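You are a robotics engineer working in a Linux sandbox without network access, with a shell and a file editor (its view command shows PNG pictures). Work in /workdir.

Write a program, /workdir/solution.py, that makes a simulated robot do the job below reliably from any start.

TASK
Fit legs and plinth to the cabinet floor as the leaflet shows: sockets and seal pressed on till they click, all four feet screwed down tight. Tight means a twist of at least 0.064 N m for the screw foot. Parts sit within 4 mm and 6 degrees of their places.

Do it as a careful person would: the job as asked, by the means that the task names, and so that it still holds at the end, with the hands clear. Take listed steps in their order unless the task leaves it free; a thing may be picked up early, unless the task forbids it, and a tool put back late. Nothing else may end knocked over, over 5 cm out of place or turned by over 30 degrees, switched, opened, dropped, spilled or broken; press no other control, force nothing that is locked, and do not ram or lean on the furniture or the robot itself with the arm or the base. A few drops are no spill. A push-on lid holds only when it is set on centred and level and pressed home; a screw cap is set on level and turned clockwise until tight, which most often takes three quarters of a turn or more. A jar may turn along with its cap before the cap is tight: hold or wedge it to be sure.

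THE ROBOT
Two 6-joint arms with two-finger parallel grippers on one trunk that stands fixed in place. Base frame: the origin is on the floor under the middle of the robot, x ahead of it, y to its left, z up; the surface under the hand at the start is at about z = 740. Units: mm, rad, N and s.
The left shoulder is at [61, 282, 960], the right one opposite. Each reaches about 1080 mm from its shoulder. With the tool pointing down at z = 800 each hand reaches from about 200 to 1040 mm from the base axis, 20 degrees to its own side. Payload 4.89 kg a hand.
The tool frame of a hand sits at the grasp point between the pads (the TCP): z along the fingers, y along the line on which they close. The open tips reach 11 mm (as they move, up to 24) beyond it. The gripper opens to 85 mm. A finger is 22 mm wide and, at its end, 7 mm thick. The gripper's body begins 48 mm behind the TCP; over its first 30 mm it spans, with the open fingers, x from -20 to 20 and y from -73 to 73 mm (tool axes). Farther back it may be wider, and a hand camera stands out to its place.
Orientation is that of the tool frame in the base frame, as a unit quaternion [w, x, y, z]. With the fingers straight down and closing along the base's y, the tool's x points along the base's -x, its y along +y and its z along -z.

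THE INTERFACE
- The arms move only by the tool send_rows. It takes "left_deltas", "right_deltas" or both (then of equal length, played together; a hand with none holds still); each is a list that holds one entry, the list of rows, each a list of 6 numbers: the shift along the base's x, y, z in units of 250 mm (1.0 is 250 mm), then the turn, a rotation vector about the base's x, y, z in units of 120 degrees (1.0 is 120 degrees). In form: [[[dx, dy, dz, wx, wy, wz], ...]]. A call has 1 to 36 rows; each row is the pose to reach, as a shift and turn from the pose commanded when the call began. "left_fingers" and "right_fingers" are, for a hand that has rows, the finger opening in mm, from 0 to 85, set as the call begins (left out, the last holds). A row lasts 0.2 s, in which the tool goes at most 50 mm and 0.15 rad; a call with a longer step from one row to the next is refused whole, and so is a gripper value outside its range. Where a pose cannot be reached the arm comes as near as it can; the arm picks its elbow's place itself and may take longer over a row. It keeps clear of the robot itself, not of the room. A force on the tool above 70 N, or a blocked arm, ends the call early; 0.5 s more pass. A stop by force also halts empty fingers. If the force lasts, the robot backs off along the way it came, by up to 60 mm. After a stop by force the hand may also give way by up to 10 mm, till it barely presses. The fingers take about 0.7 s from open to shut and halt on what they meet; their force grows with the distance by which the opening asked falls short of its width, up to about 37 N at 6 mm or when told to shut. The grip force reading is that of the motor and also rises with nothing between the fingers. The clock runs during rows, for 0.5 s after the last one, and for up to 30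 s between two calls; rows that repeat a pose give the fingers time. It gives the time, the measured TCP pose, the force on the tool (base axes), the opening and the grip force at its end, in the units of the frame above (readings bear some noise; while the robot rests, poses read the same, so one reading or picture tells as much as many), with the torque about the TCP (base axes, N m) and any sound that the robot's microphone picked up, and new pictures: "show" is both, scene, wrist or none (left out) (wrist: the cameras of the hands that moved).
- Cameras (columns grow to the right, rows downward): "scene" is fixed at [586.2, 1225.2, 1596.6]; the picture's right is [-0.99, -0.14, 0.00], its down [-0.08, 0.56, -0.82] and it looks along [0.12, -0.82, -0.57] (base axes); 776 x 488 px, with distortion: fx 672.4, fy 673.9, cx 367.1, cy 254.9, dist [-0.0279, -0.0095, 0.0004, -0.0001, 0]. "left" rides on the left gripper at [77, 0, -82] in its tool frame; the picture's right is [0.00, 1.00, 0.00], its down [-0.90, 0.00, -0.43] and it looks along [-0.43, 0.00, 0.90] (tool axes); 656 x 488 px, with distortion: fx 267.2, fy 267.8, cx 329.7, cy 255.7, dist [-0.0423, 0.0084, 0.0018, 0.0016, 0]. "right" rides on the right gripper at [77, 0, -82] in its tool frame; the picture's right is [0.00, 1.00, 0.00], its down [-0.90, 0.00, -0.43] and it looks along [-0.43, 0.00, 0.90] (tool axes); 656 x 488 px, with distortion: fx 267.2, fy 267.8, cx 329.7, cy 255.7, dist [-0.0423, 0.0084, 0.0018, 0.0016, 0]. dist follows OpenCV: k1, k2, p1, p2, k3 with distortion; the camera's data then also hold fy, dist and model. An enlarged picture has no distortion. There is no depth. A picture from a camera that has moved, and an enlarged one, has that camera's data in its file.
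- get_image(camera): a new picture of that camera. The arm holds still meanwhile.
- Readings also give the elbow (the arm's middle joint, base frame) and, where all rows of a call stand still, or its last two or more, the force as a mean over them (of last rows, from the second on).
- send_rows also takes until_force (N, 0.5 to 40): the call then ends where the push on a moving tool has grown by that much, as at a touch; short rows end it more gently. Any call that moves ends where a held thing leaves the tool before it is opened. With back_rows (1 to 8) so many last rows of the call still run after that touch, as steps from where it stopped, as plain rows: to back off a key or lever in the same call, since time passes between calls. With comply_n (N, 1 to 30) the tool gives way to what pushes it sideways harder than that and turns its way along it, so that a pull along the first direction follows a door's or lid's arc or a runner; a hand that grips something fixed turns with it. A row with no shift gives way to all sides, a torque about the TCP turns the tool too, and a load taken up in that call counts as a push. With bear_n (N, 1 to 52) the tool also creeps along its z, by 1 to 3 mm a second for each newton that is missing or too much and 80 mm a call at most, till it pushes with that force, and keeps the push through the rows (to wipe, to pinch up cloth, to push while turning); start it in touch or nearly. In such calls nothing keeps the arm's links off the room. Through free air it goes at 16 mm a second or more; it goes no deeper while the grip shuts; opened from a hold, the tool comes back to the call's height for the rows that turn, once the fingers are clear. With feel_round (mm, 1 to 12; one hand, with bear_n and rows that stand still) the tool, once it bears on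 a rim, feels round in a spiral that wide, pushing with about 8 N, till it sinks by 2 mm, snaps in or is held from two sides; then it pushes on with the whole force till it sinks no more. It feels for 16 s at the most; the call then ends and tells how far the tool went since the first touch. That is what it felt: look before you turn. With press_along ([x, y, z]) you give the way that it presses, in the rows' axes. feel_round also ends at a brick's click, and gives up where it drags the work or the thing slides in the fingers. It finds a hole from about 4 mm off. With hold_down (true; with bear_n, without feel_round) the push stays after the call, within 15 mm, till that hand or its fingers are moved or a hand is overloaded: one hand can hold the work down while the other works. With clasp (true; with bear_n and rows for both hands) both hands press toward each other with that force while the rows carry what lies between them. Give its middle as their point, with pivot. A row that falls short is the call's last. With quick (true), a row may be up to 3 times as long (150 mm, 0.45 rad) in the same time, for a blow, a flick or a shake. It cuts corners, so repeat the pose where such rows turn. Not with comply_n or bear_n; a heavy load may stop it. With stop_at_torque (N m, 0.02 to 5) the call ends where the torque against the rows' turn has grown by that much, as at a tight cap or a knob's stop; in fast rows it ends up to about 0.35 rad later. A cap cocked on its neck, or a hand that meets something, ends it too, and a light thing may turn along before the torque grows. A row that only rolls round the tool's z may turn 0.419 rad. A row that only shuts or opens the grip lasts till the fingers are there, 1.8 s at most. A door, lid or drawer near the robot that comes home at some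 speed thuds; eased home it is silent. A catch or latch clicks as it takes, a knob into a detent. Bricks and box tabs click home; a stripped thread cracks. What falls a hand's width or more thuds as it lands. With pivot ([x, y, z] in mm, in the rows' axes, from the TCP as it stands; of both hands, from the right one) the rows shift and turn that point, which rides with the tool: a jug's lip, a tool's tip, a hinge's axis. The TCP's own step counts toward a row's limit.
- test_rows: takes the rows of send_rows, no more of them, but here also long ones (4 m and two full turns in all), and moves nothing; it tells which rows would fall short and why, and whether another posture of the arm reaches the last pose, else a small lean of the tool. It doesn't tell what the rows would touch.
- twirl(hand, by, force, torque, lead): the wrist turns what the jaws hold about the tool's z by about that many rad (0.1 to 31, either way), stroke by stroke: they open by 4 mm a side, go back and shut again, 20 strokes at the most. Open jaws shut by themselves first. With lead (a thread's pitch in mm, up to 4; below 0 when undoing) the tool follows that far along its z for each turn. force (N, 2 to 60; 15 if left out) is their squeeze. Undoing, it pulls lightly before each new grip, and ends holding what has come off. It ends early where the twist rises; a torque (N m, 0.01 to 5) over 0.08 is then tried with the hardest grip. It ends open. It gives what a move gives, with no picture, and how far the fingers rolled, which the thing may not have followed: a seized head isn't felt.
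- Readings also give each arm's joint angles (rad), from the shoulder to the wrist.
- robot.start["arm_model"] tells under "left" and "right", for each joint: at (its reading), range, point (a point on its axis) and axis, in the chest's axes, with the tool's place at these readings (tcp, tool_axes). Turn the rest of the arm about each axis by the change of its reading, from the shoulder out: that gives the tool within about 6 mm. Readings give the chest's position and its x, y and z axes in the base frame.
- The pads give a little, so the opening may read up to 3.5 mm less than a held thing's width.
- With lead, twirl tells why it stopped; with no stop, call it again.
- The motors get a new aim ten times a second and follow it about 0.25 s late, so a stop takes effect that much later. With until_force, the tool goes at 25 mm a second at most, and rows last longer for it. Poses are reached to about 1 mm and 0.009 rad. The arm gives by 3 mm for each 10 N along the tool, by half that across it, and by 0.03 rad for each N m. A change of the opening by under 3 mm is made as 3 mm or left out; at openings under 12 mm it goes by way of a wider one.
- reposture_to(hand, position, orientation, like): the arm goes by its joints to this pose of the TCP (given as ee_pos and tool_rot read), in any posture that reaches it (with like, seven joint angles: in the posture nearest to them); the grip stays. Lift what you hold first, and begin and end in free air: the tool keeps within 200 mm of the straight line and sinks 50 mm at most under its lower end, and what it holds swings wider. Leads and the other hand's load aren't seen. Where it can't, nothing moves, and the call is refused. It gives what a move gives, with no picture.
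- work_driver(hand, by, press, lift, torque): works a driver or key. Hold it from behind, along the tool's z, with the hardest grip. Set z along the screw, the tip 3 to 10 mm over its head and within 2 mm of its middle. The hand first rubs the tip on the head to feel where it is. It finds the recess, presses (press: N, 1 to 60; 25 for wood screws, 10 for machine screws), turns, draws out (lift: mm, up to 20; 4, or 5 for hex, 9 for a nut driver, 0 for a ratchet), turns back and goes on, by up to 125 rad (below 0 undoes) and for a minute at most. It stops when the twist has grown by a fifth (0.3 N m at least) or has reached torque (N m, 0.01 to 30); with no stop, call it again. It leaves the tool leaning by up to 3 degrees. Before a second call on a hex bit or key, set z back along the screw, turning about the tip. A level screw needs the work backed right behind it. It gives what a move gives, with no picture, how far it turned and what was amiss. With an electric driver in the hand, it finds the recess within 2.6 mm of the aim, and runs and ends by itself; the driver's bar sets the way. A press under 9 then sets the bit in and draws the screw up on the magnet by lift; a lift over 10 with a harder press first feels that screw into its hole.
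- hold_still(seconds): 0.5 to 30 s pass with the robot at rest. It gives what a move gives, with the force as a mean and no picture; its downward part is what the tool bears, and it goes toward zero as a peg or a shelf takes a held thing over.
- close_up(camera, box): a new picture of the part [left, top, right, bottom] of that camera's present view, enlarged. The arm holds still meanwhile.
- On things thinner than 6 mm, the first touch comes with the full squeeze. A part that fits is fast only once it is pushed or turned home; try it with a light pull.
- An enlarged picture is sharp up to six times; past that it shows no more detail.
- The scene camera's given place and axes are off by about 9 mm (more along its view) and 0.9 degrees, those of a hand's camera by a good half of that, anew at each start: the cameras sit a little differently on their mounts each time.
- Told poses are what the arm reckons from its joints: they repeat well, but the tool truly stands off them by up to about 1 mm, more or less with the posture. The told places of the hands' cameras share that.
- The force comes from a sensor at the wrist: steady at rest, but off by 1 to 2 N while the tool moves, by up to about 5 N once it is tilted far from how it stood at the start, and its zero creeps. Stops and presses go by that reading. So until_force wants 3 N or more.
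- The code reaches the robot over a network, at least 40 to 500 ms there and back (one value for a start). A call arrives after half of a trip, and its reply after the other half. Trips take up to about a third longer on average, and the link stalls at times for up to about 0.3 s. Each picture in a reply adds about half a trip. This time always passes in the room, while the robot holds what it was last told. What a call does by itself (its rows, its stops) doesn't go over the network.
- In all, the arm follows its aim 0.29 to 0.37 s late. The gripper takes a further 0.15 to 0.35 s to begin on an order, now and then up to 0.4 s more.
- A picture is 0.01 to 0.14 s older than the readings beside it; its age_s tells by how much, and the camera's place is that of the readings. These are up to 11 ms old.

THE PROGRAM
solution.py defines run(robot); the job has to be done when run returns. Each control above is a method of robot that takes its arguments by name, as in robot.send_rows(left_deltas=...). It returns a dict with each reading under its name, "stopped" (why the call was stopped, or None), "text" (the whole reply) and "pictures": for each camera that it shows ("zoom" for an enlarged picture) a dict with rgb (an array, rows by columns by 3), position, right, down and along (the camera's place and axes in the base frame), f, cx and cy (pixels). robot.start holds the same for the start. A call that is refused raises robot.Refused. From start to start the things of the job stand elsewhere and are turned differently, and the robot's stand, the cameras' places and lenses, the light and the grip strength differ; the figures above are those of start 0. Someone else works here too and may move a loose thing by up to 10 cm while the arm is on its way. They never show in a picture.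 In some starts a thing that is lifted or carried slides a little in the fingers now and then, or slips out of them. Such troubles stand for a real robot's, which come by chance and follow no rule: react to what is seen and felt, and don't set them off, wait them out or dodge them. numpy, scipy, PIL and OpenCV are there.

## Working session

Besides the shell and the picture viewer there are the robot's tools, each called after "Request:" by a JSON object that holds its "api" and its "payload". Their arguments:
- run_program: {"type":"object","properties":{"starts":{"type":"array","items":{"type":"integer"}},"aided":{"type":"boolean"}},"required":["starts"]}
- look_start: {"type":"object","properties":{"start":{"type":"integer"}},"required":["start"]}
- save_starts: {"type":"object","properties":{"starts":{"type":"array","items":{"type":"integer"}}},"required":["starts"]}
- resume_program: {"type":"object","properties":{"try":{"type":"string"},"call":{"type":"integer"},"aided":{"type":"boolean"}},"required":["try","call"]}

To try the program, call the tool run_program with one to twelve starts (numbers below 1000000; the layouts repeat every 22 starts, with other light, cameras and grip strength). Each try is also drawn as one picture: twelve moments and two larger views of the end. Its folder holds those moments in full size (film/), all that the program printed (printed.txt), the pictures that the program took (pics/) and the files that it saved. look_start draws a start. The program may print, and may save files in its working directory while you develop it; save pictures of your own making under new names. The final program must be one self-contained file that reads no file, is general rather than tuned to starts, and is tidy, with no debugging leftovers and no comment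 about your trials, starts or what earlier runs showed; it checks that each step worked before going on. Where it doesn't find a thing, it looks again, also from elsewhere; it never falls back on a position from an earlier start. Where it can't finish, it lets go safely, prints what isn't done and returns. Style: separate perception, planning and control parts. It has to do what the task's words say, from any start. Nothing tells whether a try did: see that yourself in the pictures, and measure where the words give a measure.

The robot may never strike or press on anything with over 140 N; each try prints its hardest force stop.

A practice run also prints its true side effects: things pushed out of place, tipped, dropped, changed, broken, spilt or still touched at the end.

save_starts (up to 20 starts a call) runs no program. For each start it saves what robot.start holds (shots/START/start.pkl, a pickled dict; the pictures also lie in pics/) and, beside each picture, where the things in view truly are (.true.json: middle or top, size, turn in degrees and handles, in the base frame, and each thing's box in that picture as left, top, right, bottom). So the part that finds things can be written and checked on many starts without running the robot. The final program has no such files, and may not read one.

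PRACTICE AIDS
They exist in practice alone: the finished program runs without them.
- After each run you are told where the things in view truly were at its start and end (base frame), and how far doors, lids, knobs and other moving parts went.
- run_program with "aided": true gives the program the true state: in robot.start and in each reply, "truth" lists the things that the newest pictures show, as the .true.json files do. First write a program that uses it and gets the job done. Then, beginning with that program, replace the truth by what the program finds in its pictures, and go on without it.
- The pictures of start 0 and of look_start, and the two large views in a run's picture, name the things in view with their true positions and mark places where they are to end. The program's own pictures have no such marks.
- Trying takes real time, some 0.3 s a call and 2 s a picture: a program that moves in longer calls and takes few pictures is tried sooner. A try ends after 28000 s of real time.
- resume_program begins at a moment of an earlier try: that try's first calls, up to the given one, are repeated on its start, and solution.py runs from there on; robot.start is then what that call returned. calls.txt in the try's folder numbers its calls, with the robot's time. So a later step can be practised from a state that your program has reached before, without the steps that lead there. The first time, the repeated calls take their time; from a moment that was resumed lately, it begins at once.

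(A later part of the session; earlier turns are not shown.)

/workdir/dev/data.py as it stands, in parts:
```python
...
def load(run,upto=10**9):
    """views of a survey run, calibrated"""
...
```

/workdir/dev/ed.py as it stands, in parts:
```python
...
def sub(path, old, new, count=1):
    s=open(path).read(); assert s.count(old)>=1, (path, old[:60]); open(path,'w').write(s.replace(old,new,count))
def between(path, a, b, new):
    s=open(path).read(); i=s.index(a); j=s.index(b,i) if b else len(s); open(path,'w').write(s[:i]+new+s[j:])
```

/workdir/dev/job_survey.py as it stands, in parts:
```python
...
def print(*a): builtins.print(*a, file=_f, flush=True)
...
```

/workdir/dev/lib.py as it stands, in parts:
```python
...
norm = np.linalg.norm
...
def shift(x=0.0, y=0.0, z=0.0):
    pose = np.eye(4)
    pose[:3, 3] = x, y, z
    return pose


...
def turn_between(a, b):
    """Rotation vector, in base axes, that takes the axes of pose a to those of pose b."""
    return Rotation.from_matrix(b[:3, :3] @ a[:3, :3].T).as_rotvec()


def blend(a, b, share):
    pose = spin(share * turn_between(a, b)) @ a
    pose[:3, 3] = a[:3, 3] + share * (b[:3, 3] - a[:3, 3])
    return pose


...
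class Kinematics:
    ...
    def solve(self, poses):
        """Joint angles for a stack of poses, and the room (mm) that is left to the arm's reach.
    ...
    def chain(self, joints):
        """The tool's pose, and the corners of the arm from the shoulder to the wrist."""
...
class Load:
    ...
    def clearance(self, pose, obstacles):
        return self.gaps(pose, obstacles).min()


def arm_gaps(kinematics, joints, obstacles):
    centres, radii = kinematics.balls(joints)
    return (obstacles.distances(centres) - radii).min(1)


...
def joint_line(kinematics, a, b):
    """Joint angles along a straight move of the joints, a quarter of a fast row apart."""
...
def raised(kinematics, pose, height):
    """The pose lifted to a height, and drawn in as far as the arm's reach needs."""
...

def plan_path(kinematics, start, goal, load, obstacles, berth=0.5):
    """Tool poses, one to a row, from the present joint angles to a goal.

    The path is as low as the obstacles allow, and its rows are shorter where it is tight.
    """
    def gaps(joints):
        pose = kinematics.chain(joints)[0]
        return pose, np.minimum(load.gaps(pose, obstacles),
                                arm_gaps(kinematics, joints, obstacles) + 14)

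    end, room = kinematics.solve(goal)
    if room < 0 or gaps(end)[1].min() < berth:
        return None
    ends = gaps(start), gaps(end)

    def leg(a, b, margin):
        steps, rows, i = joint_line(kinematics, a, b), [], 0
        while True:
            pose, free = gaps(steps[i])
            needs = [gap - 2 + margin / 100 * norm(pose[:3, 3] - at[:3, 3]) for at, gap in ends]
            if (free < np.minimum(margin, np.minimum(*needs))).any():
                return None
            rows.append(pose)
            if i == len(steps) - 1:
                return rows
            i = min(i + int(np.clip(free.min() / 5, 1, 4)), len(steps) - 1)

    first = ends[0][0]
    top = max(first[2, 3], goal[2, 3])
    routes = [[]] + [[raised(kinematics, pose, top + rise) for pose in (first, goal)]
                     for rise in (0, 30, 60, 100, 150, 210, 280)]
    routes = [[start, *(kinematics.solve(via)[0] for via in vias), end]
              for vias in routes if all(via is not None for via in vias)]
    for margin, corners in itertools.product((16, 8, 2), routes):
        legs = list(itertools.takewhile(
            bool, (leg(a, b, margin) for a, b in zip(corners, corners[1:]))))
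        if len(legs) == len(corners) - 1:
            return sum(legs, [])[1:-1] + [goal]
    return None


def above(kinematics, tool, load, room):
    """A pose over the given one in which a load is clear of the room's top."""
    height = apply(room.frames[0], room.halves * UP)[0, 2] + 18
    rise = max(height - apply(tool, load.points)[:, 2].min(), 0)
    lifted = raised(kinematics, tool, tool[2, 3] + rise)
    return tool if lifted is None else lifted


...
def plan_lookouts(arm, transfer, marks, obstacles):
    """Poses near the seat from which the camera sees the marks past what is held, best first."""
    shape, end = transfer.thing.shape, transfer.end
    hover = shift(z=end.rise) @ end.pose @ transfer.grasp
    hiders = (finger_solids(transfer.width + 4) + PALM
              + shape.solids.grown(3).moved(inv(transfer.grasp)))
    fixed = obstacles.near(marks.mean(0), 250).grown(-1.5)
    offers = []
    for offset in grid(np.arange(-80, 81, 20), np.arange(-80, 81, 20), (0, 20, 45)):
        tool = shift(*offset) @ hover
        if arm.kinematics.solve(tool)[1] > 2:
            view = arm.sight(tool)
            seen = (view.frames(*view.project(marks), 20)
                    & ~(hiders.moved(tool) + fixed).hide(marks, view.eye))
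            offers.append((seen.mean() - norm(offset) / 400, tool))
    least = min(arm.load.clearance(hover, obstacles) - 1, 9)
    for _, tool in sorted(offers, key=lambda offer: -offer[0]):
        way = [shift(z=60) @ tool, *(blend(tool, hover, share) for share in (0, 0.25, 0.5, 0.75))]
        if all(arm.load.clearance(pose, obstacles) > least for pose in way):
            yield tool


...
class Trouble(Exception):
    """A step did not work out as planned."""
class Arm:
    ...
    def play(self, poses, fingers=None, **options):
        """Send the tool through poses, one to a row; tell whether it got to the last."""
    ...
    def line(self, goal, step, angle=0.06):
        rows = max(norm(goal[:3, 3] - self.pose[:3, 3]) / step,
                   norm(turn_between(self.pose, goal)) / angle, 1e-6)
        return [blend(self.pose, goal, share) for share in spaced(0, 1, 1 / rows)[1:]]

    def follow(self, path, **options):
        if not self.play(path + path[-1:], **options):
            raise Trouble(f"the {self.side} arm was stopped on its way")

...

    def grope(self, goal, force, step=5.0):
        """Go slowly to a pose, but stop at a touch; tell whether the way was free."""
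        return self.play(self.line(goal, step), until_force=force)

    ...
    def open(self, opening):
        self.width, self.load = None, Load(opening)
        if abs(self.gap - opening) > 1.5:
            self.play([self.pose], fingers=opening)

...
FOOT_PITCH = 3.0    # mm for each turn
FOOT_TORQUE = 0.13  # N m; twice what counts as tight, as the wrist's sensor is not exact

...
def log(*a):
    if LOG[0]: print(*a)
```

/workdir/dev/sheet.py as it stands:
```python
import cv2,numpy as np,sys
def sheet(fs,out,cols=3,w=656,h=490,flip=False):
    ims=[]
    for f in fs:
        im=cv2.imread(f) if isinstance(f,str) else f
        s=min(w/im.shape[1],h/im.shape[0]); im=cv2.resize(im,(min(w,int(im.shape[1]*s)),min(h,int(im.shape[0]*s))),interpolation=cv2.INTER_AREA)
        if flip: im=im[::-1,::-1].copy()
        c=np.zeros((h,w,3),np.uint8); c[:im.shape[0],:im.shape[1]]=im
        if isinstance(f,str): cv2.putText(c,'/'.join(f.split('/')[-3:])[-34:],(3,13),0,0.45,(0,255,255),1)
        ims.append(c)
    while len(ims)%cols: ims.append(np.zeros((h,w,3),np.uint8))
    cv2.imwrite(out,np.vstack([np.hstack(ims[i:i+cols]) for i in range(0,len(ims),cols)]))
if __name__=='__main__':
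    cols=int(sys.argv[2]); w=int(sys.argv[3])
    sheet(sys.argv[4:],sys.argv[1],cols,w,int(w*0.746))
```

```bash
cd /workdir && cat runs/015_start28/dev.txt | tail -80 | cut -c1-220; ls runs/015_start28 | head -100
```

```text
screw foot 0 [415 s]: left from [835. -37. 769.] tilt 10 cost 0.2 
  inspect q 0.76/113 d[ 0.8 -0.1 -0.7] r[ 0.1 -0.1 -0. ]
  at grasp [ 0.3 -0.  -0.3]
  lifted 53.2 [ 0.   0.  -0.8]
  in hand q 0.79/110 d[-0.3  1.1  0.2] r[-0.1 -0.3  0. ]
  host q 0.88/94 d[-1.2  0.4  0.4] r[ 0.1 -0.   0. ]
    ! ["stopped in row 8 (left hand): the force on the tool changed by as much as was asked; the commanded pose now lies on the row's line"]
  touch h -0.2 [-0.2  0.2] [0.  0.1 1.3]
  inspect q 0.82/114 d[ 0.5 -1.  -0.4] r[ 0.2  0.1 -0. ]
  from above left 1
  inspect q 0.79/110 d[-0.  -0.2  0. ] r[0.  0.1 0. ]
  twirl 6.30 [-1.5  0.7 -2.9] [ 0.13 -0.13  0.25] 487.6 ['stopped', 'text', 'clock', 'chest position', 'chest axes', 'fingers rolled', 'strokes', 'truth', 'pictures']
  twirl 6.30 [-2.   0.7 -4.7] [-0.21 -0.42 -0.2 ] 520.9 
  twirl 6.30 [-1.7  0.5 -7.6] [-0.07 -0.07 -0.24] 553.6 
    ! ['fingers rolled: 0.017', 'strokes: 2', 'stopped: the twist at the wrist rose to the torque asked for']
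  twirl 0.02 [-0.1 -0.3 -7.4] [-0.04 -0.04  0.03] 568.6 
  inspect q 0.78/107 d[-0.2  0.7 -0.8] r[ 0.  -0.2 -0. ]
  off seat d[-1.2  0.  -0.8] r[ 0.2  0.  -0. ]
screw foot 1 [576 s]: left from [740. -37. 769.] tilt 0 cost 0.0 
  inspect q 0.72/106 d[ 0.8  0.2 -0.3] r[ 0.  0. -0.]
  at grasp [ 0.2  0.2 -0.3]
  lifted 53.2 [-0.3  0.1 -0.5]
  in hand q 0.70/97 d[-0.6  1.3  0.8] r[-0.   0.1  0. ]
  host q 0.82/94 d[-0.4 -0.2  0.2] r[ 0. -0. -0.]
    ! ["stopped in row 8 (left hand): the force on the tool changed by as much as was asked; the commanded pose now lies on the row's line"]
  touch h -0.4 [-0.1 -0.4] [-0.1 -0.1  1.3]
  inspect q 0.76/105 d[ 0.8  0.3 -0.2] r[-0.  -0.1  0. ]
  from above left 0
  inspect q 0.75/107 d[ 0.2 -0.5  0.1] r[ 0.2  0.1 -0. ]
  twirl 6.30 [-0.  -0.7 -1.7] [ 0.04 -0.2   0.27] 645.0 ['stopped', 'text', 'clock', 'chest position', 'chest axes', 'fingers rolled', 'strokes', 'truth', 'pictures']
  twirl 6.30 [-0.5 -0.5 -5.1] [ 0.11 -0.18 -0.08] 677.7 
  twirl 6.30 [-0.7  0.  -7.4] [ 0.31 -0.71  0.41] 710.6 
    ! ['fingers rolled: 0.017', 'strokes: 2', 'stopped: the twist at the wrist rose to the torque asked for']
  twirl 0.02 [ 0.4  0.  -8.4] [ 0.06 -0.18  0.31] 725.4 
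  inspect q 0.76/107 d[ 0.   1.  -0.6] r[ 0.1 -0.1 -0. ]
  off seat d[ 0.5  0.3 -0.6] r[ 0.2  0.1 -0.2]
plinth board 0 [733 s]: right from [ 844. -234.  814.] tilt 10 cost 7.3 rest
  inspect q 0.81/273 d[-0.   0.3  0.4] r[0.1 0.  0. ]
  at grasp [0.2 0.3 0.3]
  lifted 16.1 [-0.5 -0.1 -4.9]
  in hand q 0.83/101 d[-1.2  0.5 -0.3] r[ 0.6 -0.8  0.1]
    ! ["stopped in row 6 (right hand): the force on the tool changed by as much as was asked; the commanded pose now lies on the row's lin"]
  inspect q 0.75/251 d[-0.3  0.3  0.5] r[-1.  -0.5  0.4]
plinth board 0 [769 s]: left from [725. 171. 829.] tilt 40 cost 2.1 
  host q 0.85/158 d[ 0.2 -0.5  0.2] r[-0.  -0.1 -2. ]
  host q 0.85/156 d[-1.2 -0.4  0.1] r[-0.1 -0.1 -0.2]
  inspect q 0.67/255 d[ 0.9  0.4 -0.9] r[ 1.1 -0.2  0.1]
  at grasp [ 0.  -0.2 -0.1]
  lifted 16.1 [ 0.1  0.8 -5.2]
  slid? q 0.67/193 d[ 3.9 -1.7 -4.6] r[ 0.1  4.2 -0.4]
  in hand q 0.69/195 d[ 4.3 -1.4 -4.9] r[ 0.1  3.8 -0.4]
    ! ['stopped in row 3 (left hand): the force on the tool passed its limit at 119 N (the readings are from after the stop); the commande']
TROUBLE the left arm was stopped on its way 808.9
    ! ["stopped in row 2 (left hand): the force on the tool changed by as much as was asked; the commanded pose now lies on the row's line"]
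    ! ['left hand out of reach, approached as far as the arm can: row 11 (row 11: joint 3 at its end (1 is at the shoulder); short by 6.0 ']
  search [943. 179. 897.] ['plinth board']
  survey ['plinth board']
TROUBLE no plinth board is to be found 882.0
  survey ['plinth board']
TROUBLE no plinth board is to be found 938.2
  survey ['plinth board']
TROUBLE no plinth board is to be found 995.3
  survey ['plinth board']
TROUBLE no plinth board is to be found 1051.7
  survey ['plinth board']
TROUBLE no plinth board is to be found 1108.1
  survey ['plinth board']
TROUBLE no plinth board is to be found 1167.2
  survey ['plinth board']
TROUBLE no plinth board is to be found 1224.0
  survey ['plinth board']
TROUBLE no plinth board is to be found 1280.8
  survey ['plinth board']
TROUBLE no plinth board is to be found 1337.6
  survey ['plinth board']
TROUBLE no plinth board is to be found 1393.8
  survey ['plinth board']
TROUBLE no plinth board is to be found 1450.0
  survey ['plinth board']
TROUBLE no plinth board is to be found 1505.0
calls.txt
dev.txt
film
film.png
log.pkl
pics
printed.txt
s001_look_socket.jpg
s002_hand_socket.jpg
s003_host_floor.jpg
s004_look_socket.jpg
s005_look_socket.jpg
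s006_hand_socket.jpg
s007_host_floor.jpg
s008_look_socket.jpg
s009_look_tube.jpg
s010_hand_tube.jpg
s011_host_socket.jpg
s012_look_tube.jpg
s013_look_tube.jpg
s014_hand_tube.jpg
s015_host_socket.jpg
s016_look_tube.jpg
s017_look_clip.jpg
s018_hand_clip.jpg
s019_host_tube.jpg
s020_look_clip.jpg
s021_look_clip.jpg
s022_hand_clip.jpg
s023_look_clip.jpg
s024_look_clip.jpg
s025_hand_clip.jpg
s026_host_tube.jpg
s027_look_clip.jpg
s028_look_foot.jpg
s029_hand_foot.jpg
s030_host_tube.jpg
s031_look_foot.jpg
s032_look_foot.jpg
s033_look_foot.jpg
s034_look_foot.jpg
s035_hand_foot.jpg
s036_host_tube.jpg
s037_look_foot.jpg
s038_look_foot.jpg
s039_look_foot.jpg
s040_look_board.jpg
s041_hand_board.jpg
s042_look_board.jpg
s043_host_clip.jpg
s044_host_clip.jpg
s045_look_board.jpg
s046_hand_board.jpg
solution.py
```

```bash
cd /workdir && cat dev/build.py dev/aids.py dev/rec.py dev/job_front.py dev/mock.py dev/ed.py dev/replay.py
```

```text
"""python3 dev/build.py [job file] : dev build with recorder;  python3 dev/build.py final : clean build"""
import sys,glob
parts=sorted(glob.glob('/workdir/src/*.py'))
extra=sys.argv[1:]
s=''.join(open(p).read() for p in parts)
open('/workdir/dev/lib.py','w').write(s+open('/workdir/dev/aids.py').read()+"\n\nLOG=[True]\ndef log(*a):\n    if LOG[0]: print(*a)\n")
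if extra==['final']:
    s=''.join(l for l in s.splitlines(True) if not l.rstrip().endswith('# DEV'))
else:
    s+=''.join(open(p).read() for p in ['/workdir/dev/aids.py']+extra)+open('/workdir/dev/rec.py').read()
open('/workdir/solution.py','w').write(s)
compile(s,'solution.py','exec'); print(len(s.splitlines()),'lines')


def diff(shape, a, b, axes=np.eye(4)):
    twin = min(shape.twins(), key=lambda t: norm(turn_between(a @ t, b)))
    r = axes[:3, :3].T
    return f"d{(r @ (shape.centre(b) - shape.centre(a))).round(1)} r{(r @ np.degrees(turn_between(a @ twin, b))).round(1)}"


_snaps = []


def snap(name, view, shape, pose):
    im = np.ascontiguousarray((255 * (view.rgb[:, :, ::-1] / 255.) ** 0.7).astype(np.uint8))
    points = apply(pose, shape.outline(apply(inv(pose), view.eye[None])[0])[:, :3])
    seen = ~(shape.solids.grown(-0.7).moved(pose) + view.blockers).hide(points, view.eye)
    uv, d = view.project(points[seen])
    for u in uv[d > 20]:
        cv2.circle(im, tuple(np.rint(u * 16).clip(-1e6, 1e6).astype(int)), 20, (0, 255, 0), -1, cv2.LINE_AA, 4)
    _snaps.append(name)
    cv2.imwrite(f"s{len(_snaps):03d}_{name}_{shape.name.split()[-1]}.jpg", im)


CLOCK = [0]


import pickle as _pickle, time as _time, traceback as _traceback

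np.set_printoptions(precision=2, suppress=True, linewidth=200)
_devfile = open("dev.txt", "w")


def log(*a):
    print(*a, file=_devfile, flush=True)



class _Recorder:
    """Dev only: logs every call and reply (without pixels) for offline replay."""

    def __init__(self, robot):
        self._robot, self.start, self.Refused = robot, robot.start, robot.Refused
        self.log = [("start", {}, self._strip(robot.start))]
        self.real = 0.0

    @staticmethod
    def _strip(reply):
        out = dict(reply)
        out["pictures"] = {k: {a: b for a, b in v.items() if a != "rgb"}
                           for k, v in reply.get("pictures", {}).items()}
        return out

    def __getattr__(self, name):
        def call(**kw):
            t = _time.time()
            try:
                reply = getattr(self._robot, name)(**kw)
            except self.Refused as e:
                self.log.append((name, kw, {"refused": str(e)}))
                raise
            self.real += _time.time() - t
            self.log.append((name, kw, self._strip(reply)))
            return reply
        return call


_plain_run = run


def run(robot):
    global REC
    REC = _Recorder(robot)
    t = _time.time()
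    try:
        _plain_run(REC)
    except Exception:
        print(_traceback.format_exc()[-700:]); log(_traceback.format_exc())
    finally:
        clock = [r["clock"] for _, _, r in REC.log if "clock" in r][-1]
        pics = sum(len(r.get("pictures", {})) for _, _, r in REC.log)
        print(f"[dev] real {_time.time() - t:.0f} s (robot {REC.real:.0f}, cpu {_time.process_time():.0f}), "
              f"sim {clock:.0f} s, calls {len(REC.log) - 1}, pictures {pics}")
        _pickle.dump(REC.log, open("log.pkl", "wb"))


def _front(self):
    self.survey()
    for shape in SEATS:
        for seat in range(min(2, len(SEATS[shape]))):
            self.fill(shape, seat)
    self.withdraw()
    for n in range(2):
        log("truth", [(t["name"], t["centre"], t["yaw"], t["tilt"]) for t in self.robot.get_image(camera="scene").get("truth", []) if t["name"] in ("plinth board", "plinth seal", "plinth clip")])
        if n: break
        foot = next(t for t in self.scene.fitted() if t.shape is FOOT)
        arm, tool = self.come_from_above(foot, 29 * UP, lambda _: (0, 0, finger_reach(54) - 14), 72)
        arm.grope(tool, 6)
        for torque in (0.2, 0.3, 0.45, 0.7, 1.0):
            arm.call("twirl", hand=arm.side, by=1.5, force=25, torque=torque, lead=3)
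            log("strip test", torque, arm.reply.get("fingers rolled"), arm.reply["stopped"], arm.sounds[-2:])
            arm.move(tool)
        arm.grope(shift(z=40) @ arm.pose, 8)


Fitter.work = _front
"""kinematic dry run of the job on cached scenes: no pictures, no physics"""
from test_plan import *
import traceback
class Mock:
    Refused=Refused
    def __init__(s,run):
        s.start=Replay(run).start; s.r={k:v for k,v in s.start.items() if k!='pictures'}; s.r['clock']=0.; s.kin={k:Kinematics(s.start,k) for k in('left','right')}; s.turned=0; s.F=None
        s.pose={k:Arm(s,k).pose for k in s.kin}
    def reply(s,text='',stopped=None,**k): return dict(s.r,text=text,stopped=stopped,**k)
    def send_rows(s,**kw):
        side='left' if 'left_deltas' in kw else 'right'; rows=np.array(kw[side+'_deltas'][0]); p0=s.pose[side]; last=p0; text=''
        assert len(rows)<=36
        for r in rows:
            p=spin(r[3:]*np.radians(120))@p0; p[:3,3]=p0[:3,3]+r[:3]*250
            if norm(p[:3,3]-last[:3,3])>50 or norm(turn_between(last,p))>0.15: raise Refused('step')
            j,room=s.kin[side].solve(p)
            if room<-1.5: text='out of reach %.0f'%room
            last=p
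        s.pose[side]=p; s.r[side+'_ee_pos']=p[:3,3].tolist(); s.r[side+'_tool_rot']=np.roll(Rotation.from_matrix(p[:3,:3]).as_quat(),1).tolist()
        s.r[side+'_joint angles']=np.insert(j,2,0).tolist(); s.r['clock']+=0.2*len(rows)*(1+('until_force' in kw))+0.8
        f=kw.get(side+'_fingers')
        if f is not None: s.r[side+'_finger_gap']=max(f,s.width) if f==0 else f
        if kw.get('bear_n',0)>40: text+='heard: snap'
        return s.reply(text)
    def twirl(s,**kw):
        s.turned+=1; return s.reply(stopped='twist' if s.turned%4==0 else None,**{'fingers rolled':0.1 if s.turned%4==0 else 6.3})
Arm.look=lambda s:1
class Dry(Fitter):
    def survey(s): pass
    def search(s,p): pass
    def lose(s,t): pass
    def watch(s,arm): pass
    def inspect(s,arm,t,slack): pass
    def check_grasp(s,tr): pass
    def measure_host(s,arm,host,marks):
        v=arm.sight(arm.pose); tr=s.carried
        hid=(finger_solids(round(arm.gap))+PALM).moved(arm.pose)+(tr.thing.shape.solids.moved(arm.pose@inv(tr.grasp)) if tr else Solids())+s.scene.obstacles(tr and tr.thing).grown(-1)
        seen=(v.frames(*v.project(marks),4)&~hid.hide(marks,v.eye)).mean(); s.out.append('v%.0f'%(seen*100)) if seen<0.95 else 0
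        return marks
    def pick(s,tr):
        s.robot.width=tr.width; shape=tr.thing.shape
        s.out.append(f"{shape.name[-4]}{tr.arm.side[0]}{180-lean(tr.grasp):.0f}"+(f"x{tr.grasp[0,3]:.0f}" if shape.radius>100 else '')+f":{tr.cost:.0f}"+('' if tr.end.seat is not None else f'>{lean(tr.end.pose):.0f}'))
        super().pick(tr)
    def let_go(s,tr,falls_to=None):
        super().let_go(tr,falls_to)
        if tr.end.seat is None: tr.thing.pose=tr.end.pose
    def come_from_above(s,*a):
        arm,tool=super().come_from_above(*a); s.out.append(f'^{arm.side[0]}{180-lean(tool):.0f}'); return arm,tool
    def fill(s,shape,seat):
        for _ in range(5):
            try:
                if s.advance(shape,seat): return
            except Trouble as e:
                s.out.append(f'<<{shape.name} {seat}: {e}>>'); 
                if VERB: traceback.print_exc()
                break
        s.carried=None
        for a in s.arms: a.open(85)
        if s.scene.loose(shape): t=s.scene.loose(shape)[0]; t.pose=s.scene.seat(shape,seat); t.seat=seat
VERB='-v' in sys.argv
if __name__=='__main__':
  for run in [a for a in sys.argv[1:] if a!='-v']:
    M=Mock(run); F=Dry(M); F.scene=scene_of(run); F.out=[]; t0=time.time(); lib.LOG[0]=VERB
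    F.work()
    seal=F.scene.things[[t.shape for t in F.scene.things].index(SEAL)]; M.width=0
    try: F.press_home(seal,0)
    except Trouble as e: F.out.append(f'<<{e}>>')
    F.withdraw()
    print(run[-7:],F.scene.floor.pose[:2,3].round(),'cpu %.0fs sim %.0fs'%(time.time()-t0,M.r['clock']),F.scene.missing(),' '.join(F.out),flush=True)
G='/workdir/src/a_geometry.py'; P='/workdir/src/b_perception.py'; C='/workdir/src/c_planning.py'; D='/workdir/src/d_control.py'; J='/workdir/src/e_job.py'
def sub(path, old, new, count=1):
    s=open(path).read(); assert s.count(old)>=1, (path, old[:60]); open(path,'w').write(s.replace(old,new,count))
def between(path, a, b, new):
    s=open(path).read(); i=s.index(a); j=s.index(b,i) if b else len(s); open(path,'w').write(s[:i]+new+s[j:])
"""offline re-run of the current source on a logged run; stops where the calls diverge"""
import sys; sys.path.insert(0,'/workdir/dev')
from data import *
os.makedirs('/tmp/rp',exist_ok=True); os.chdir('/tmp/rp')
class Stop(BaseException): pass
def replay(run,upto=None,quiet=True):
    R=Replay(os.path.join('/workdir',run))
    if upto: R.log=R.log[:upto+1]
    lib.LOG[0]=not quiet; F=Fitter(R)
    try: F.work()
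    except SystemExit as e: print('exit',e,R.n)
    except Trouble as e: print('trouble',e,R.n)
    except Stop: pass
    lib.LOG[0]=True
    return F,R
```

```bash
cd /workdir && python3 dev/sheet.py /tmp/a.jpg 2 800 runs/015_start28/s045_look_board.jpg runs/015_start28/s046_hand_board.jpg; python3 - <<'E'
import pickle,numpy as np
L=pickle.load(open('/workdir/runs/015_start28/log.pkl','rb'))
for i,(n,k,r) in enumerate(L):
    if 'clock' in r and 795<r['clock']<830:
        print(i,n,r['clock'],r.get('left_ee_pos'),r.get('left_tool_rot'),r.get('left_force'),r.get('left_finger_gap'),(r.get('stopped') or '')[:60], {a:(len(b[0]) if 'deltas' in a else b) for a,b in k.items()})
        if 'deltas' in str(k.keys()): print('    last row',np.round(np.array(list(k.values())[0][0][-1]) *[250,250,250,120,120,120],1) if 'deltas' in list(k.keys())[0] else '')
    if 'truth' in r and 795<r.get('clock',0)<830:
        print('   ',[(t['name'],t['centre'],t['yaw'],t['tilt']) for t in r['truth'] if 'board' in t['name']])
E
```

```text
351 send_rows 797.2 [740.1, 174.6, 870.7] [0.233, 0.671, -0.66, 0.244] [0.4, 0.9, -0.5] 34.1  {'left_deltas': 11, 'until_force': 6}
    last row [  0.5 -34.9 -42.5  -0.4   0.3   0.2]
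    [('plinth board', [726.0, 170.0, 827.0], -89.0, 0)]
352 send_rows 798.7 [740.1, 174.7, 870.8] [0.234, 0.671, -0.66, 0.244] [-0.3, 1.0, -0.8] 16.1  {'left_deltas': 1, 'left_fingers': 0.0}
    last row [0. 0. 0. 0. 0. 0.]
    [('plinth board', [726.0, 170.0, 827.0], -89.0, 0)]
353 send_rows 801.2 [739.7, 174.1, 915.7] [0.233, 0.672, -0.66, 0.244] [0.1, 0.8, -5.2] 16.1  {'left_deltas': 9, 'until_force': 20}
    last row [ 0.  0. 45.  0.  0.  0.]
    [('plinth board', [726.0, 169.0, 872.0], -89.0, 0)]
354 send_rows 806.6 [953.5, 178.4, 933.4] [0.249, 0.666, -0.663, 0.235] [12.0, 3.6, 59.9] 16.5  {'left_deltas': 21}
    last row [ 2.166e+02  1.000e-01 -1.750e+01 -7.000e-01  4.000e-01 -9.000e-01]
    [('plinth board', [939.0, 174.0, 906.0], -90.0, 2)]
358 send_rows 808.9 [953.4, 178.5, 931.2] [-0.227, -0.67, 0.675, -0.21] [0.4, 0.4, 4.2] 16.1 stopped in row 3 (left hand): the force on the tool passed i {'left_deltas': 5}
    last row [  0.8  -7.8 -41.6   3.7  -1.4  -0.4]
    [('plinth board', [939.0, 172.0, 907.0], -91.0, 1)]
359 send_rows 810.4 [956.3, 180.9, 932.8] [-0.227, -0.67, 0.672, -0.218] [1.2, 0.7, -1.8] 16.1 stopped in row 2 (left hand): the force on the tool changed  {'left_deltas': 36, 'until_force': 3}
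    last row [   0.    0. -180.    0.    0.    0.]
    [('plinth board', [942.0, 174.0, 908.0], -90.0, 1)]
360 send_rows 811.6 [957.5, 180.5, 932.6] [-0.23, -0.669, 0.671, -0.221] [0.6, 0.4, -0.5] 26.4  {'left_deltas': 1, 'left_fingers': 26.0}
    last row [0. 0. 0. 0. 0. 0.]
    [('plinth board', [1013.0, 161.0, 782.0], -96.0, 107)]
361 send_rows 814.5 [955.7, 210.6, 972.2] [-0.228, -0.669, 0.67, -0.224] [0.7, 0.7, -1.0] 26.4  {'left_deltas': 11, 'until_force': 8}
    last row [ 0.7 33.3 43.8  0.   0.   0. ]
    [('plinth board', [1013.0, 161.0, 782.0], -96.0, 107)]
362 send_rows 817.2 [873.9, 70.0, 1015.8] [0.159, -0.47, 0.864, 0.087] [0.0, -0.5, 0.9] 26.4  {'left_deltas': 10}
    last row [ -82.1 -140.5   43.8   56.5  -17.   -29.9]
    [('plinth board', [1013.0, 161.0, 782.0], -96.0, 107)]
363 send_rows 819.1 [874.0, 70.2, 1016.3] [0.159, -0.47, 0.864, 0.087] [0.2, -0.6, 0.8] 85.1  {'left_deltas': 1, 'left_fingers': 85.0}
    last row [0. 0. 0. 0. 0. 0.]
    [('plinth board', [1013.0, 161.0, 782.0], -96.0, 107)]
365 send_rows 821.1 [813.6, 118.7, 1015.7] [0.195, -0.211, 0.957, 0.043] [0.8, -0.2, 0.5] 85.1  {'left_deltas': 6}
    last row [-59.4  48.5   0.    1.4  -1.7 -32.1]
    [('plinth board', [1013.0, 161.0, 782.0], -96.0, 107)]
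367 send_rows 823.1 [889.6, 183.1, 1034.8] [0.044, 0.036, 0.998, -0.001] [-0.1, -0.3, 0.5] 85.1  {'left_deltas': 6}
    last row [ 75.7  64.3  19.4  -3.2  17.8 -29.2]
    [('plinth board', [1013.0, 161.0, 782.0], -96.0, 107)]
369 send_rows 825.1 [819.9, 249.5, 1016.9] [0.193, 0.257, 0.945, -0.053] [0.5, 0.1, -0.4] 85.1  {'left_deltas': 6}
    last row [-69.7  66.7 -18.5  -5.4 -17.3 -25.7]
    [('plinth board', [1013.0, 161.0, 782.0], -96.0, 107)]
371 send_rows 827.5 [923.9, 286.7, 1010.8] [0.12, 0.634, 0.758, -0.099] [-0.1, 0.1, 0.0] 85.1  {'left_deltas': 8}
    last row [104.   36.5  -5.5   4.4   3.  -49.5]
    [('plinth board', [1013.0, 161.0, 782.0], -96.0, 107)]
```

View /tmp/a.jpg

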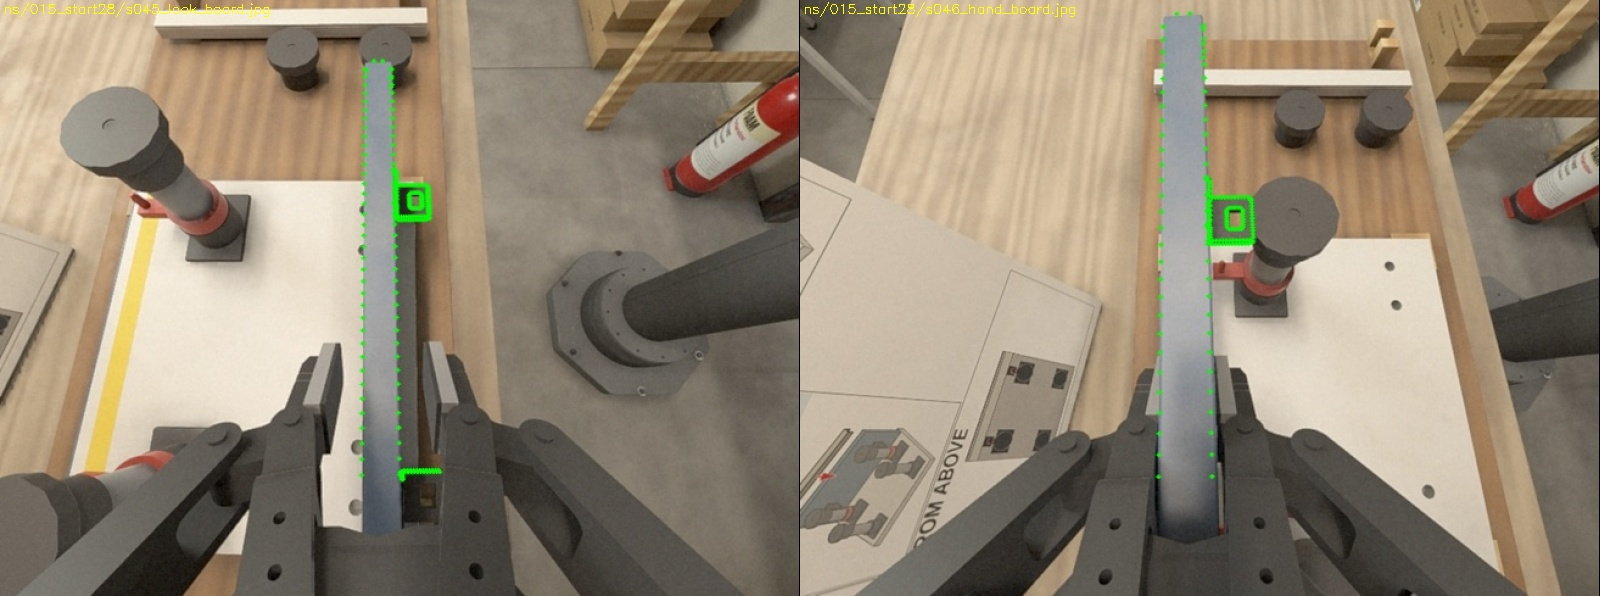

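```bash
cd /workdir && cat dev/data.py; cat runs/015_start28/printed.txt | head; python3 dev/sheet.py /tmp/a.jpg 3 520 $(ls runs/015_start28/pics/* | grep -v json | awk -F'[/_]' '{n=$(NF-1)+0; if(n>=364 && n<=373) print}' | head -6); ls runs/015_start28/pics | sed -n '150,175p'
```

```text
import sys,pickle,glob,json,time,os
sys.path.insert(0,'/workdir/dev')
from lib import *
import lib
from sheet import sheet
np.set_printoptions(precision=2,suppress=True,linewidth=170)
class Refused(Exception): pass
@functools.lru_cache(None)
def files(run):
    log=pickle.load(open(run+'/log.pkl','rb')); out={}
    fs={k:sorted(glob.glob(f'{run}/pics/*_{k}.png'),key=lambda f:int(os.path.basename(f).split('_')[0])) for k in('left','right','scene','zoom')}
    for n,(_,_,r) in enumerate(log):
        for k in r.get('pictures',{}):
            out[n,k]=fs[k].pop(0) if fs[k] else None
    return out
def with_pixels(run,n,reply):
    r=dict(reply); r['pictures']={k:dict(v,rgb=cv2.imread(files(run)[n,k])[:,:,::-1].copy()) for k,v in reply.get('pictures',{}).items()}
    return r
class Replay:
    Refused=Refused
    def __init__(s,run,strict=True):
        s.run=run; s.log=pickle.load(open(run+'/log.pkl','rb')); s.n=0; s.start=with_pixels(run,0,s.log[0][2]); s.strict=strict
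    def __getattr__(s,name):
        def call(**kw):
            s.n+=1
            if s.n>=len(s.log): raise SystemExit('end of log')
            nm,k,r=s.log[s.n]
            if nm!=name: raise SystemExit(f'diverged at {s.n}: {name} vs {nm}')
            if 'refused' in r: raise Refused(r['refused'])
            return with_pixels(s.run,s.n,r)
        return call
def load(run,upto=10**9):
    """views of a survey run, calibrated"""
    R=Replay(run); arms={s:Arm(R,s) for s in('left','right')}; views=[]; truth={}
    for n,(name,kw,r) in enumerate(R.log[:upto]):
        if 'left_ee_pos' in r:
            for a in arms.values(): a.note(r)
        for t in r.get('truth',[]):
            if not any(u['name']==t['name'] and norm(np.subtract(u['centre'],t['centre']))<5 for u in truth.values()): truth[len(truth)]=t
        if name in('get_image','close_up') and kw['camera']!='scene':
            a=arms[kw['camera']]; p=with_pixels(run,n,r)['pictures']; v=a.view(next(iter(p.values()))); v.side=a.side; v.n=n; v.zoomed=name=='close_up'; v.tool=a.pose; v.gap=a.gap; views.append(v)
    start=[arms[s].sample for s in arms]
    fresh=[Arm(R,s) for s in arms]
    floor=find_floor([a.view(R.start['pictures'][a.side]) for a in fresh]+[View(R.start['pictures']['scene'])],770.)
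    floors=[]
    for s in('right','left'):
        mine=[v for v in views if v.side==s]
        res=calibrate([v for v in mine if not v.zoomed][:9],floor)
        if res is None: print('no calibration',run,s); continue
        arms[s].correction,floor=res; floors.append(floor)
        for v in mine: v.pose=v.told@res[0]
    return views,blend(floors[0],floors[-1],0.5),list(truth.values()),R
def tru(run):
    n=int(run.split('start')[-1])%22; seen={}
    for f in glob.glob(f'/workdir/shots/{n}/pics/*.true.json'):
        for t in json.load(open(f))['things']: seen[(t['name'],tuple(t['centre']))]=t
    return list(seen.values())
def draw(view,shape,pose,im,col=(0,255,0),s=1):
    e=shape.outline(apply(inv(pose),view.eye[None])[0]); P=apply(pose,e[:,:3])
    vis=~shape.solids.grown(-0.7).moved(pose).hide(P,view.eye)
    uv,d=view.project(P[vis])
    for u in uv[d>20]: cv2.circle(im,tuple(np.rint(((u+.5)*s-.5)*16).clip(-1e6,1e6).astype(int)),8,col,-1,cv2.LINE_AA,4)
def bgr(v,s=1,gamma=0.75):
    im=(255*(v.rgb[:,:,::-1]/255.)**gamma).astype(np.uint8)
    return cv2.resize(im,None,fx=s,fy=s,interpolation=cv2.INTER_CUBIC) if s!=1 else np.ascontiguousarray(im)
KIND={'leg socket':SOCKET,'leg tube':TUBE,'plinth clip':CLIP,'screw foot':FOOT,'plinth board':BOARD,'plinth seal':SEAL}
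def truth_pose(t):
    sh=KIND[t['name']]
    if t['tilt']>0: return None
    yaw=t['yaw']+(90 if sh is CLIP else 0)+(180 if sh is BOARD else 0)
    return shift(*t['centre'])@turn('z',yaw)@shift(*-sh.middle)
def crop(view,shape,pose,size=300,col=(0,255,0),extra=()):
    c,d=view.project(apply(pose,shape.middle[None])); r=shape.radius*view.f/d[0]*1.15; s=size/2/r
    M=np.array([[s,0,size/2-s*c[0,0]],[0,s,size/2-s*c[0,1]]])
    im=cv2.warpAffine(bgr(view),M,(size,size),flags=cv2.INTER_CUBIC)
    for sh,ps,cl in [(shape,pose,col)]+list(extra):
        if cl is None: continue
        e=sh.outline(apply(inv(ps),view.eye[None])[0]); P=apply(ps,e[:,:3])
        vis=~(sh.solids.grown(-0.7).moved(ps)+view.blockers).hide(P,view.eye)
        for u in view.project(P[vis])[0]@M[:,:2].T+M[:,2]: cv2.circle(im,tuple(np.rint(u*16).clip(-1e6,1e6).astype(int)),10,cl,-1,cv2.LINE_AA,4)
    return im
def toned(views,floor):
    out=[]
    for v in views:
        if v.zoomed: continue
        t=tray_colour(v,floor)
        if t is not None: add_tones(v,t); out.append(v)
    return out
CORR0={'left':np.array([-2.79,1.32,-0.46,8.57,-0.64,2.18]),'right':np.array([2.59,0.58,-2.65,8.2,-3.24,1.99])}
OFF0={'left':np.array([0.58,-0.52,-0.78]),'right':np.array([0.41,-0.94,-0.37])}
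def view0(run,n,side):
    f=glob.glob(f'/workdir/runs/{run}_start0/pics/{n:03d}_*.png')[0]; d=json.load(open(f[:-4]+'.json')); d['rgb']=cv2.imread(f)[:,:,::-1].copy()
    c=CORR0[side]; v=View(d,shift(*c[:3])@spin(c[3:]/1e3)); v.pose=shift(*-OFF0[side])@v.pose; return v
plinth board 1: the left arm was stopped on its way
While setting down: there is no free way for the left arm
plinth board 1: no plinth board is to be found
plinth board 1: no plinth board is to be found
plinth board 1: no plinth board is to be found
plinth board 1: no plinth board is to be found
plinth board 1: no plinth board is to be found
plinth board 1: no plinth board is to be found
plinth board 1: no plinth board is to be found
plinth board 1: no plinth board is to be found
335_left.png
336_zoom.json
336_zoom.png
359_zoom.json
359_zoom.png
363_right.json
363_right.png
365_zoom.json
365_zoom.png
373_zoom.json
373_zoom.png
380_zoom.json
380_zoom.png
384_left.json
384_left.png
385_zoom.json
385_zoom.png
387_left.json
387_left.png
388_zoom.json
388_zoom.png
393_left.json
393_left.png
395_zoom.json
395_zoom.png
402_zoom.json
```

```bash
cd /workdir && python3 dev/sheet.py /tmp/a.jpg 3 560 $(ls runs/015_start28/pics/*.png | awk -F'[/_]' '{n=$(NF-1)+0; if(n>=405 && n<=450) print}' | head -6)
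```

```text
(no output)
```

View /tmp/a.jpg

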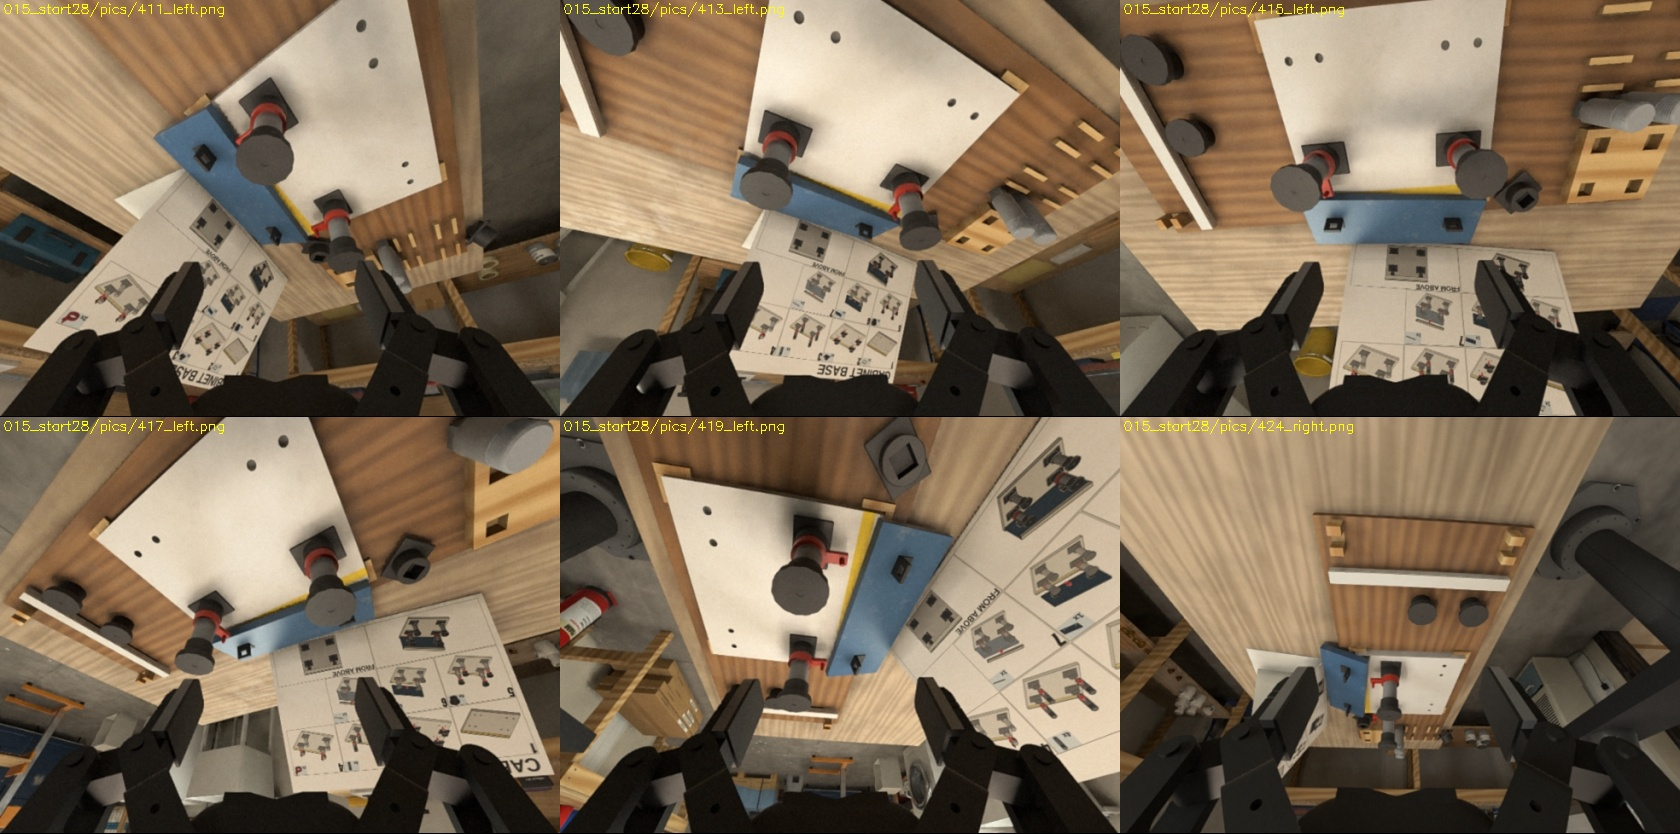

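```bash
cd /workdir && cp -r src src_v2 && cd dev && cat test_plan.py | head -30 && python3 - <<'E'
from ed import *
between(C,'def plan_path(','def above(','''def plan_path(kinematics, start, goal, load, obstacles, berth=0.5):
    """Tool poses, one to a row, from the present joint angles to a goal, each with its clearance.

    The path is as low as the obstacles allow, and its rows are shorter where it is tight. It
    dwells at its corners, as the arm lags behind and would cut them.
    """
    def gaps(joints):
        pose = kinematics.chain(joints)[0]
        return pose, np.minimum(load.gaps(pose, obstacles),
                                arm_gaps(kinematics, joints, obstacles) + 14)

    end, room = kinematics.solve(goal)
    if room < 0 or gaps(end)[1].min() < berth:
        return None
    ends = gaps(start), gaps(end)

    def leg(a, b, margin):
        steps, rows, i = joint_line(kinematics, a, b), [], 0
        while True:
            pose, free = gaps(steps[i])
            needs = [gap - 2 + margin / 100 * norm(pose[:3, 3] - at[:3, 3]) for at, gap in ends]
            if (free < np.minimum(margin, np.minimum(*needs))).any():
                return None
            rows.append((pose, free.min()))
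            if i == len(steps) - 1:
                return rows + rows[-1:] * (len(steps) > 2)
            i = min(i + int(np.clip(free.min() / 5, 1, 4)), len(steps) - 1)

    first = ends[0][0]
    top = max(first[2, 3], goal[2, 3])
    routes = [[]] + [[raised(kinematics, pose, top + rise) for pose in (first, goal)]
                     for rise in (0, 30, 60, 100, 150, 210, 280)]
    routes = [[start, *(kinematics.solve(via)[0] for via in vias), end]
              for vias in routes if all(via is not None for via in vias)]
    for margin, corners in itertools.product((16, 8, 2), routes):
        legs = list(itertools.takewhile(
            bool, (leg(a, b, margin) for a, b in zip(corners, corners[1:]))))
        if len(legs) == len(corners) - 1:
            return sum(legs, [])[1:-1] + [(goal, ends[1][1].min())]
    return None


''')
sub(C,'''        way = [shift(z=60) @ tool, *(blend(tool, hover, share) for share in (0, 0.25, 0.5, 0.75))]
        if all(arm.load.clearance(pose, obstacles) > least for pose in way):
''','''        down = (arm.load.clearance(shift(z=rise) @ tool, obstacles) for rise in range(20, 81, 12))
        over = (arm.load.clearance(blend(tool, hover, k / 4), obstacles) for k in range(4))
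        if all(gap > 11 for gap in down) and all(gap > least for gap in over):
''')
between(D,'    def follow(','    def grope(','''    def pass_through(self, poses, **options):
        """Go through poses that should be free; if the arm is held up, it backs off a little."""
        passed = [self.pose] + poses
        if (self.play(poses + poses[-1:], **options)
                and norm(poses[-1][:3, 3] - self.pose[:3, 3]) < 5):
            return
        gaps = [norm(pose[:3, 3] - self.pose[:3, 3]) for pose in passed]
        behind = [k for k in range(np.argmin(gaps)) if gaps[k] > 6]
        if behind:
            self.play(self.line(passed[behind[-1]], 10), until_force=15)
        raise Trouble(f"the {self.side} arm was stopped on its way")

    def follow(self, path, wary=False):
        """Follow a planned path; where it is tight, the arm goes slowly and stops at a touch."""
        tight = ndimage.maximum_filter1d([wary or gap < 12 for _, gap in path], 3)
        for slow, stretch in itertools.groupby(zip(tight, path), key=lambda row: row[0]):
            self.pass_through([pose for _, (pose, _) in stretch],
                              **({"until_force": 10} if slow else {}))

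    def move(self, goal):
        """Go straight to a pose nearby, and make up for what the arm falls short."""
        self.pass_through(self.line(goal, 10, 0.04), until_force=10)
        if norm(goal[:3, 3] - self.pose[:3, 3]) > 0.2 or norm(turn_between(self.pose, goal)) > 2e-3:
            self.play([goal] * 2)

    def way_to(self, goal, obstacles, berth=0.5):
        return plan_path(self.kinematics, self.joints, goal, self.load, obstacles, berth)

    def travel(self, goal, obstacles, wary=False):
        path = self.way_to(goal, obstacles)
        if path is None:
            raise Trouble(f"there is no free way for the {self.side} arm")
        self.follow(path, wary)

''')
sub(J,'FOOT_TORQUE = 0.13  # N m; twice what counts as tight, as the wrist\'s sensor is not exact','FOOT_TORQUE = 0.25  # N m; well over what counts as tight, as the wrist\'s sensor is not exact')
E
cd .. && python3 dev/build.py
```

```text
import sys; sys.path.insert(0,'/workdir/dev')
from data import *
lib.LOG[0]=False
def scene_of(run):
    f=run+'/scene.pkl'; names={s.name:s for s in SEATS}
    if not os.path.exists(f):
        views,floor,truth,R=load(run); sc=Scene(floor); sc.discover([v for v in views if not v.zoomed])
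        pickle.dump((floor,sc.leaflet.pose,[(t.shape.name,t.pose) for t in sc.things]),open(f,'wb'))
    floor,L,ts=pickle.load(open(f,'rb')); sc=Scene(floor); sc.leaflet=Thing(LEAFLET,L); sc.things=[Thing(names[n],p) for n,p in ts]
    return sc
if __name__=='__main__':
  for run in sys.argv[1:]:
    sc=scene_of(run); R=Replay(run); arms=[Arm(R,s) for s in('left','right')]; out=[]; t0=time.time()
    for shape,seats in SEATS.items():
        out.append('|')
        for k in range(len(seats)):
            for n in range(4):
                if not sc.loose(shape): out.append('NONE'); break
                tr=plan_transfer(arms,sc,sc.loose(shape),k)
                if tr is None: out.append('FAIL'); t=sc.loose(shape)[0]; t.pose=sc.seat(shape,k); t.seat=k; break
                out.append(f"{tr.arm.side[0]}{180-lean(tr.grasp):.0f}"+(f"x{tr.grasp[0,3]:.0f}" if shape.radius>100 else '')+f":{tr.cost:.0f}"+('' if tr.end.seat is not None else f'>{lean(tr.end.pose):.0f}'))
                tr.thing.pose=tr.end.pose; tr.thing.seat=tr.end.seat
                if tr.end.seat is not None: tr.thing.pose=sc.seat(shape,k); break
    print(run[-7:],sc.floor.pose[:2,3].round(),'%.0fs'%(time.time()-t0),sc.missing(),' '.join(out),flush=True)
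2234 lines
```

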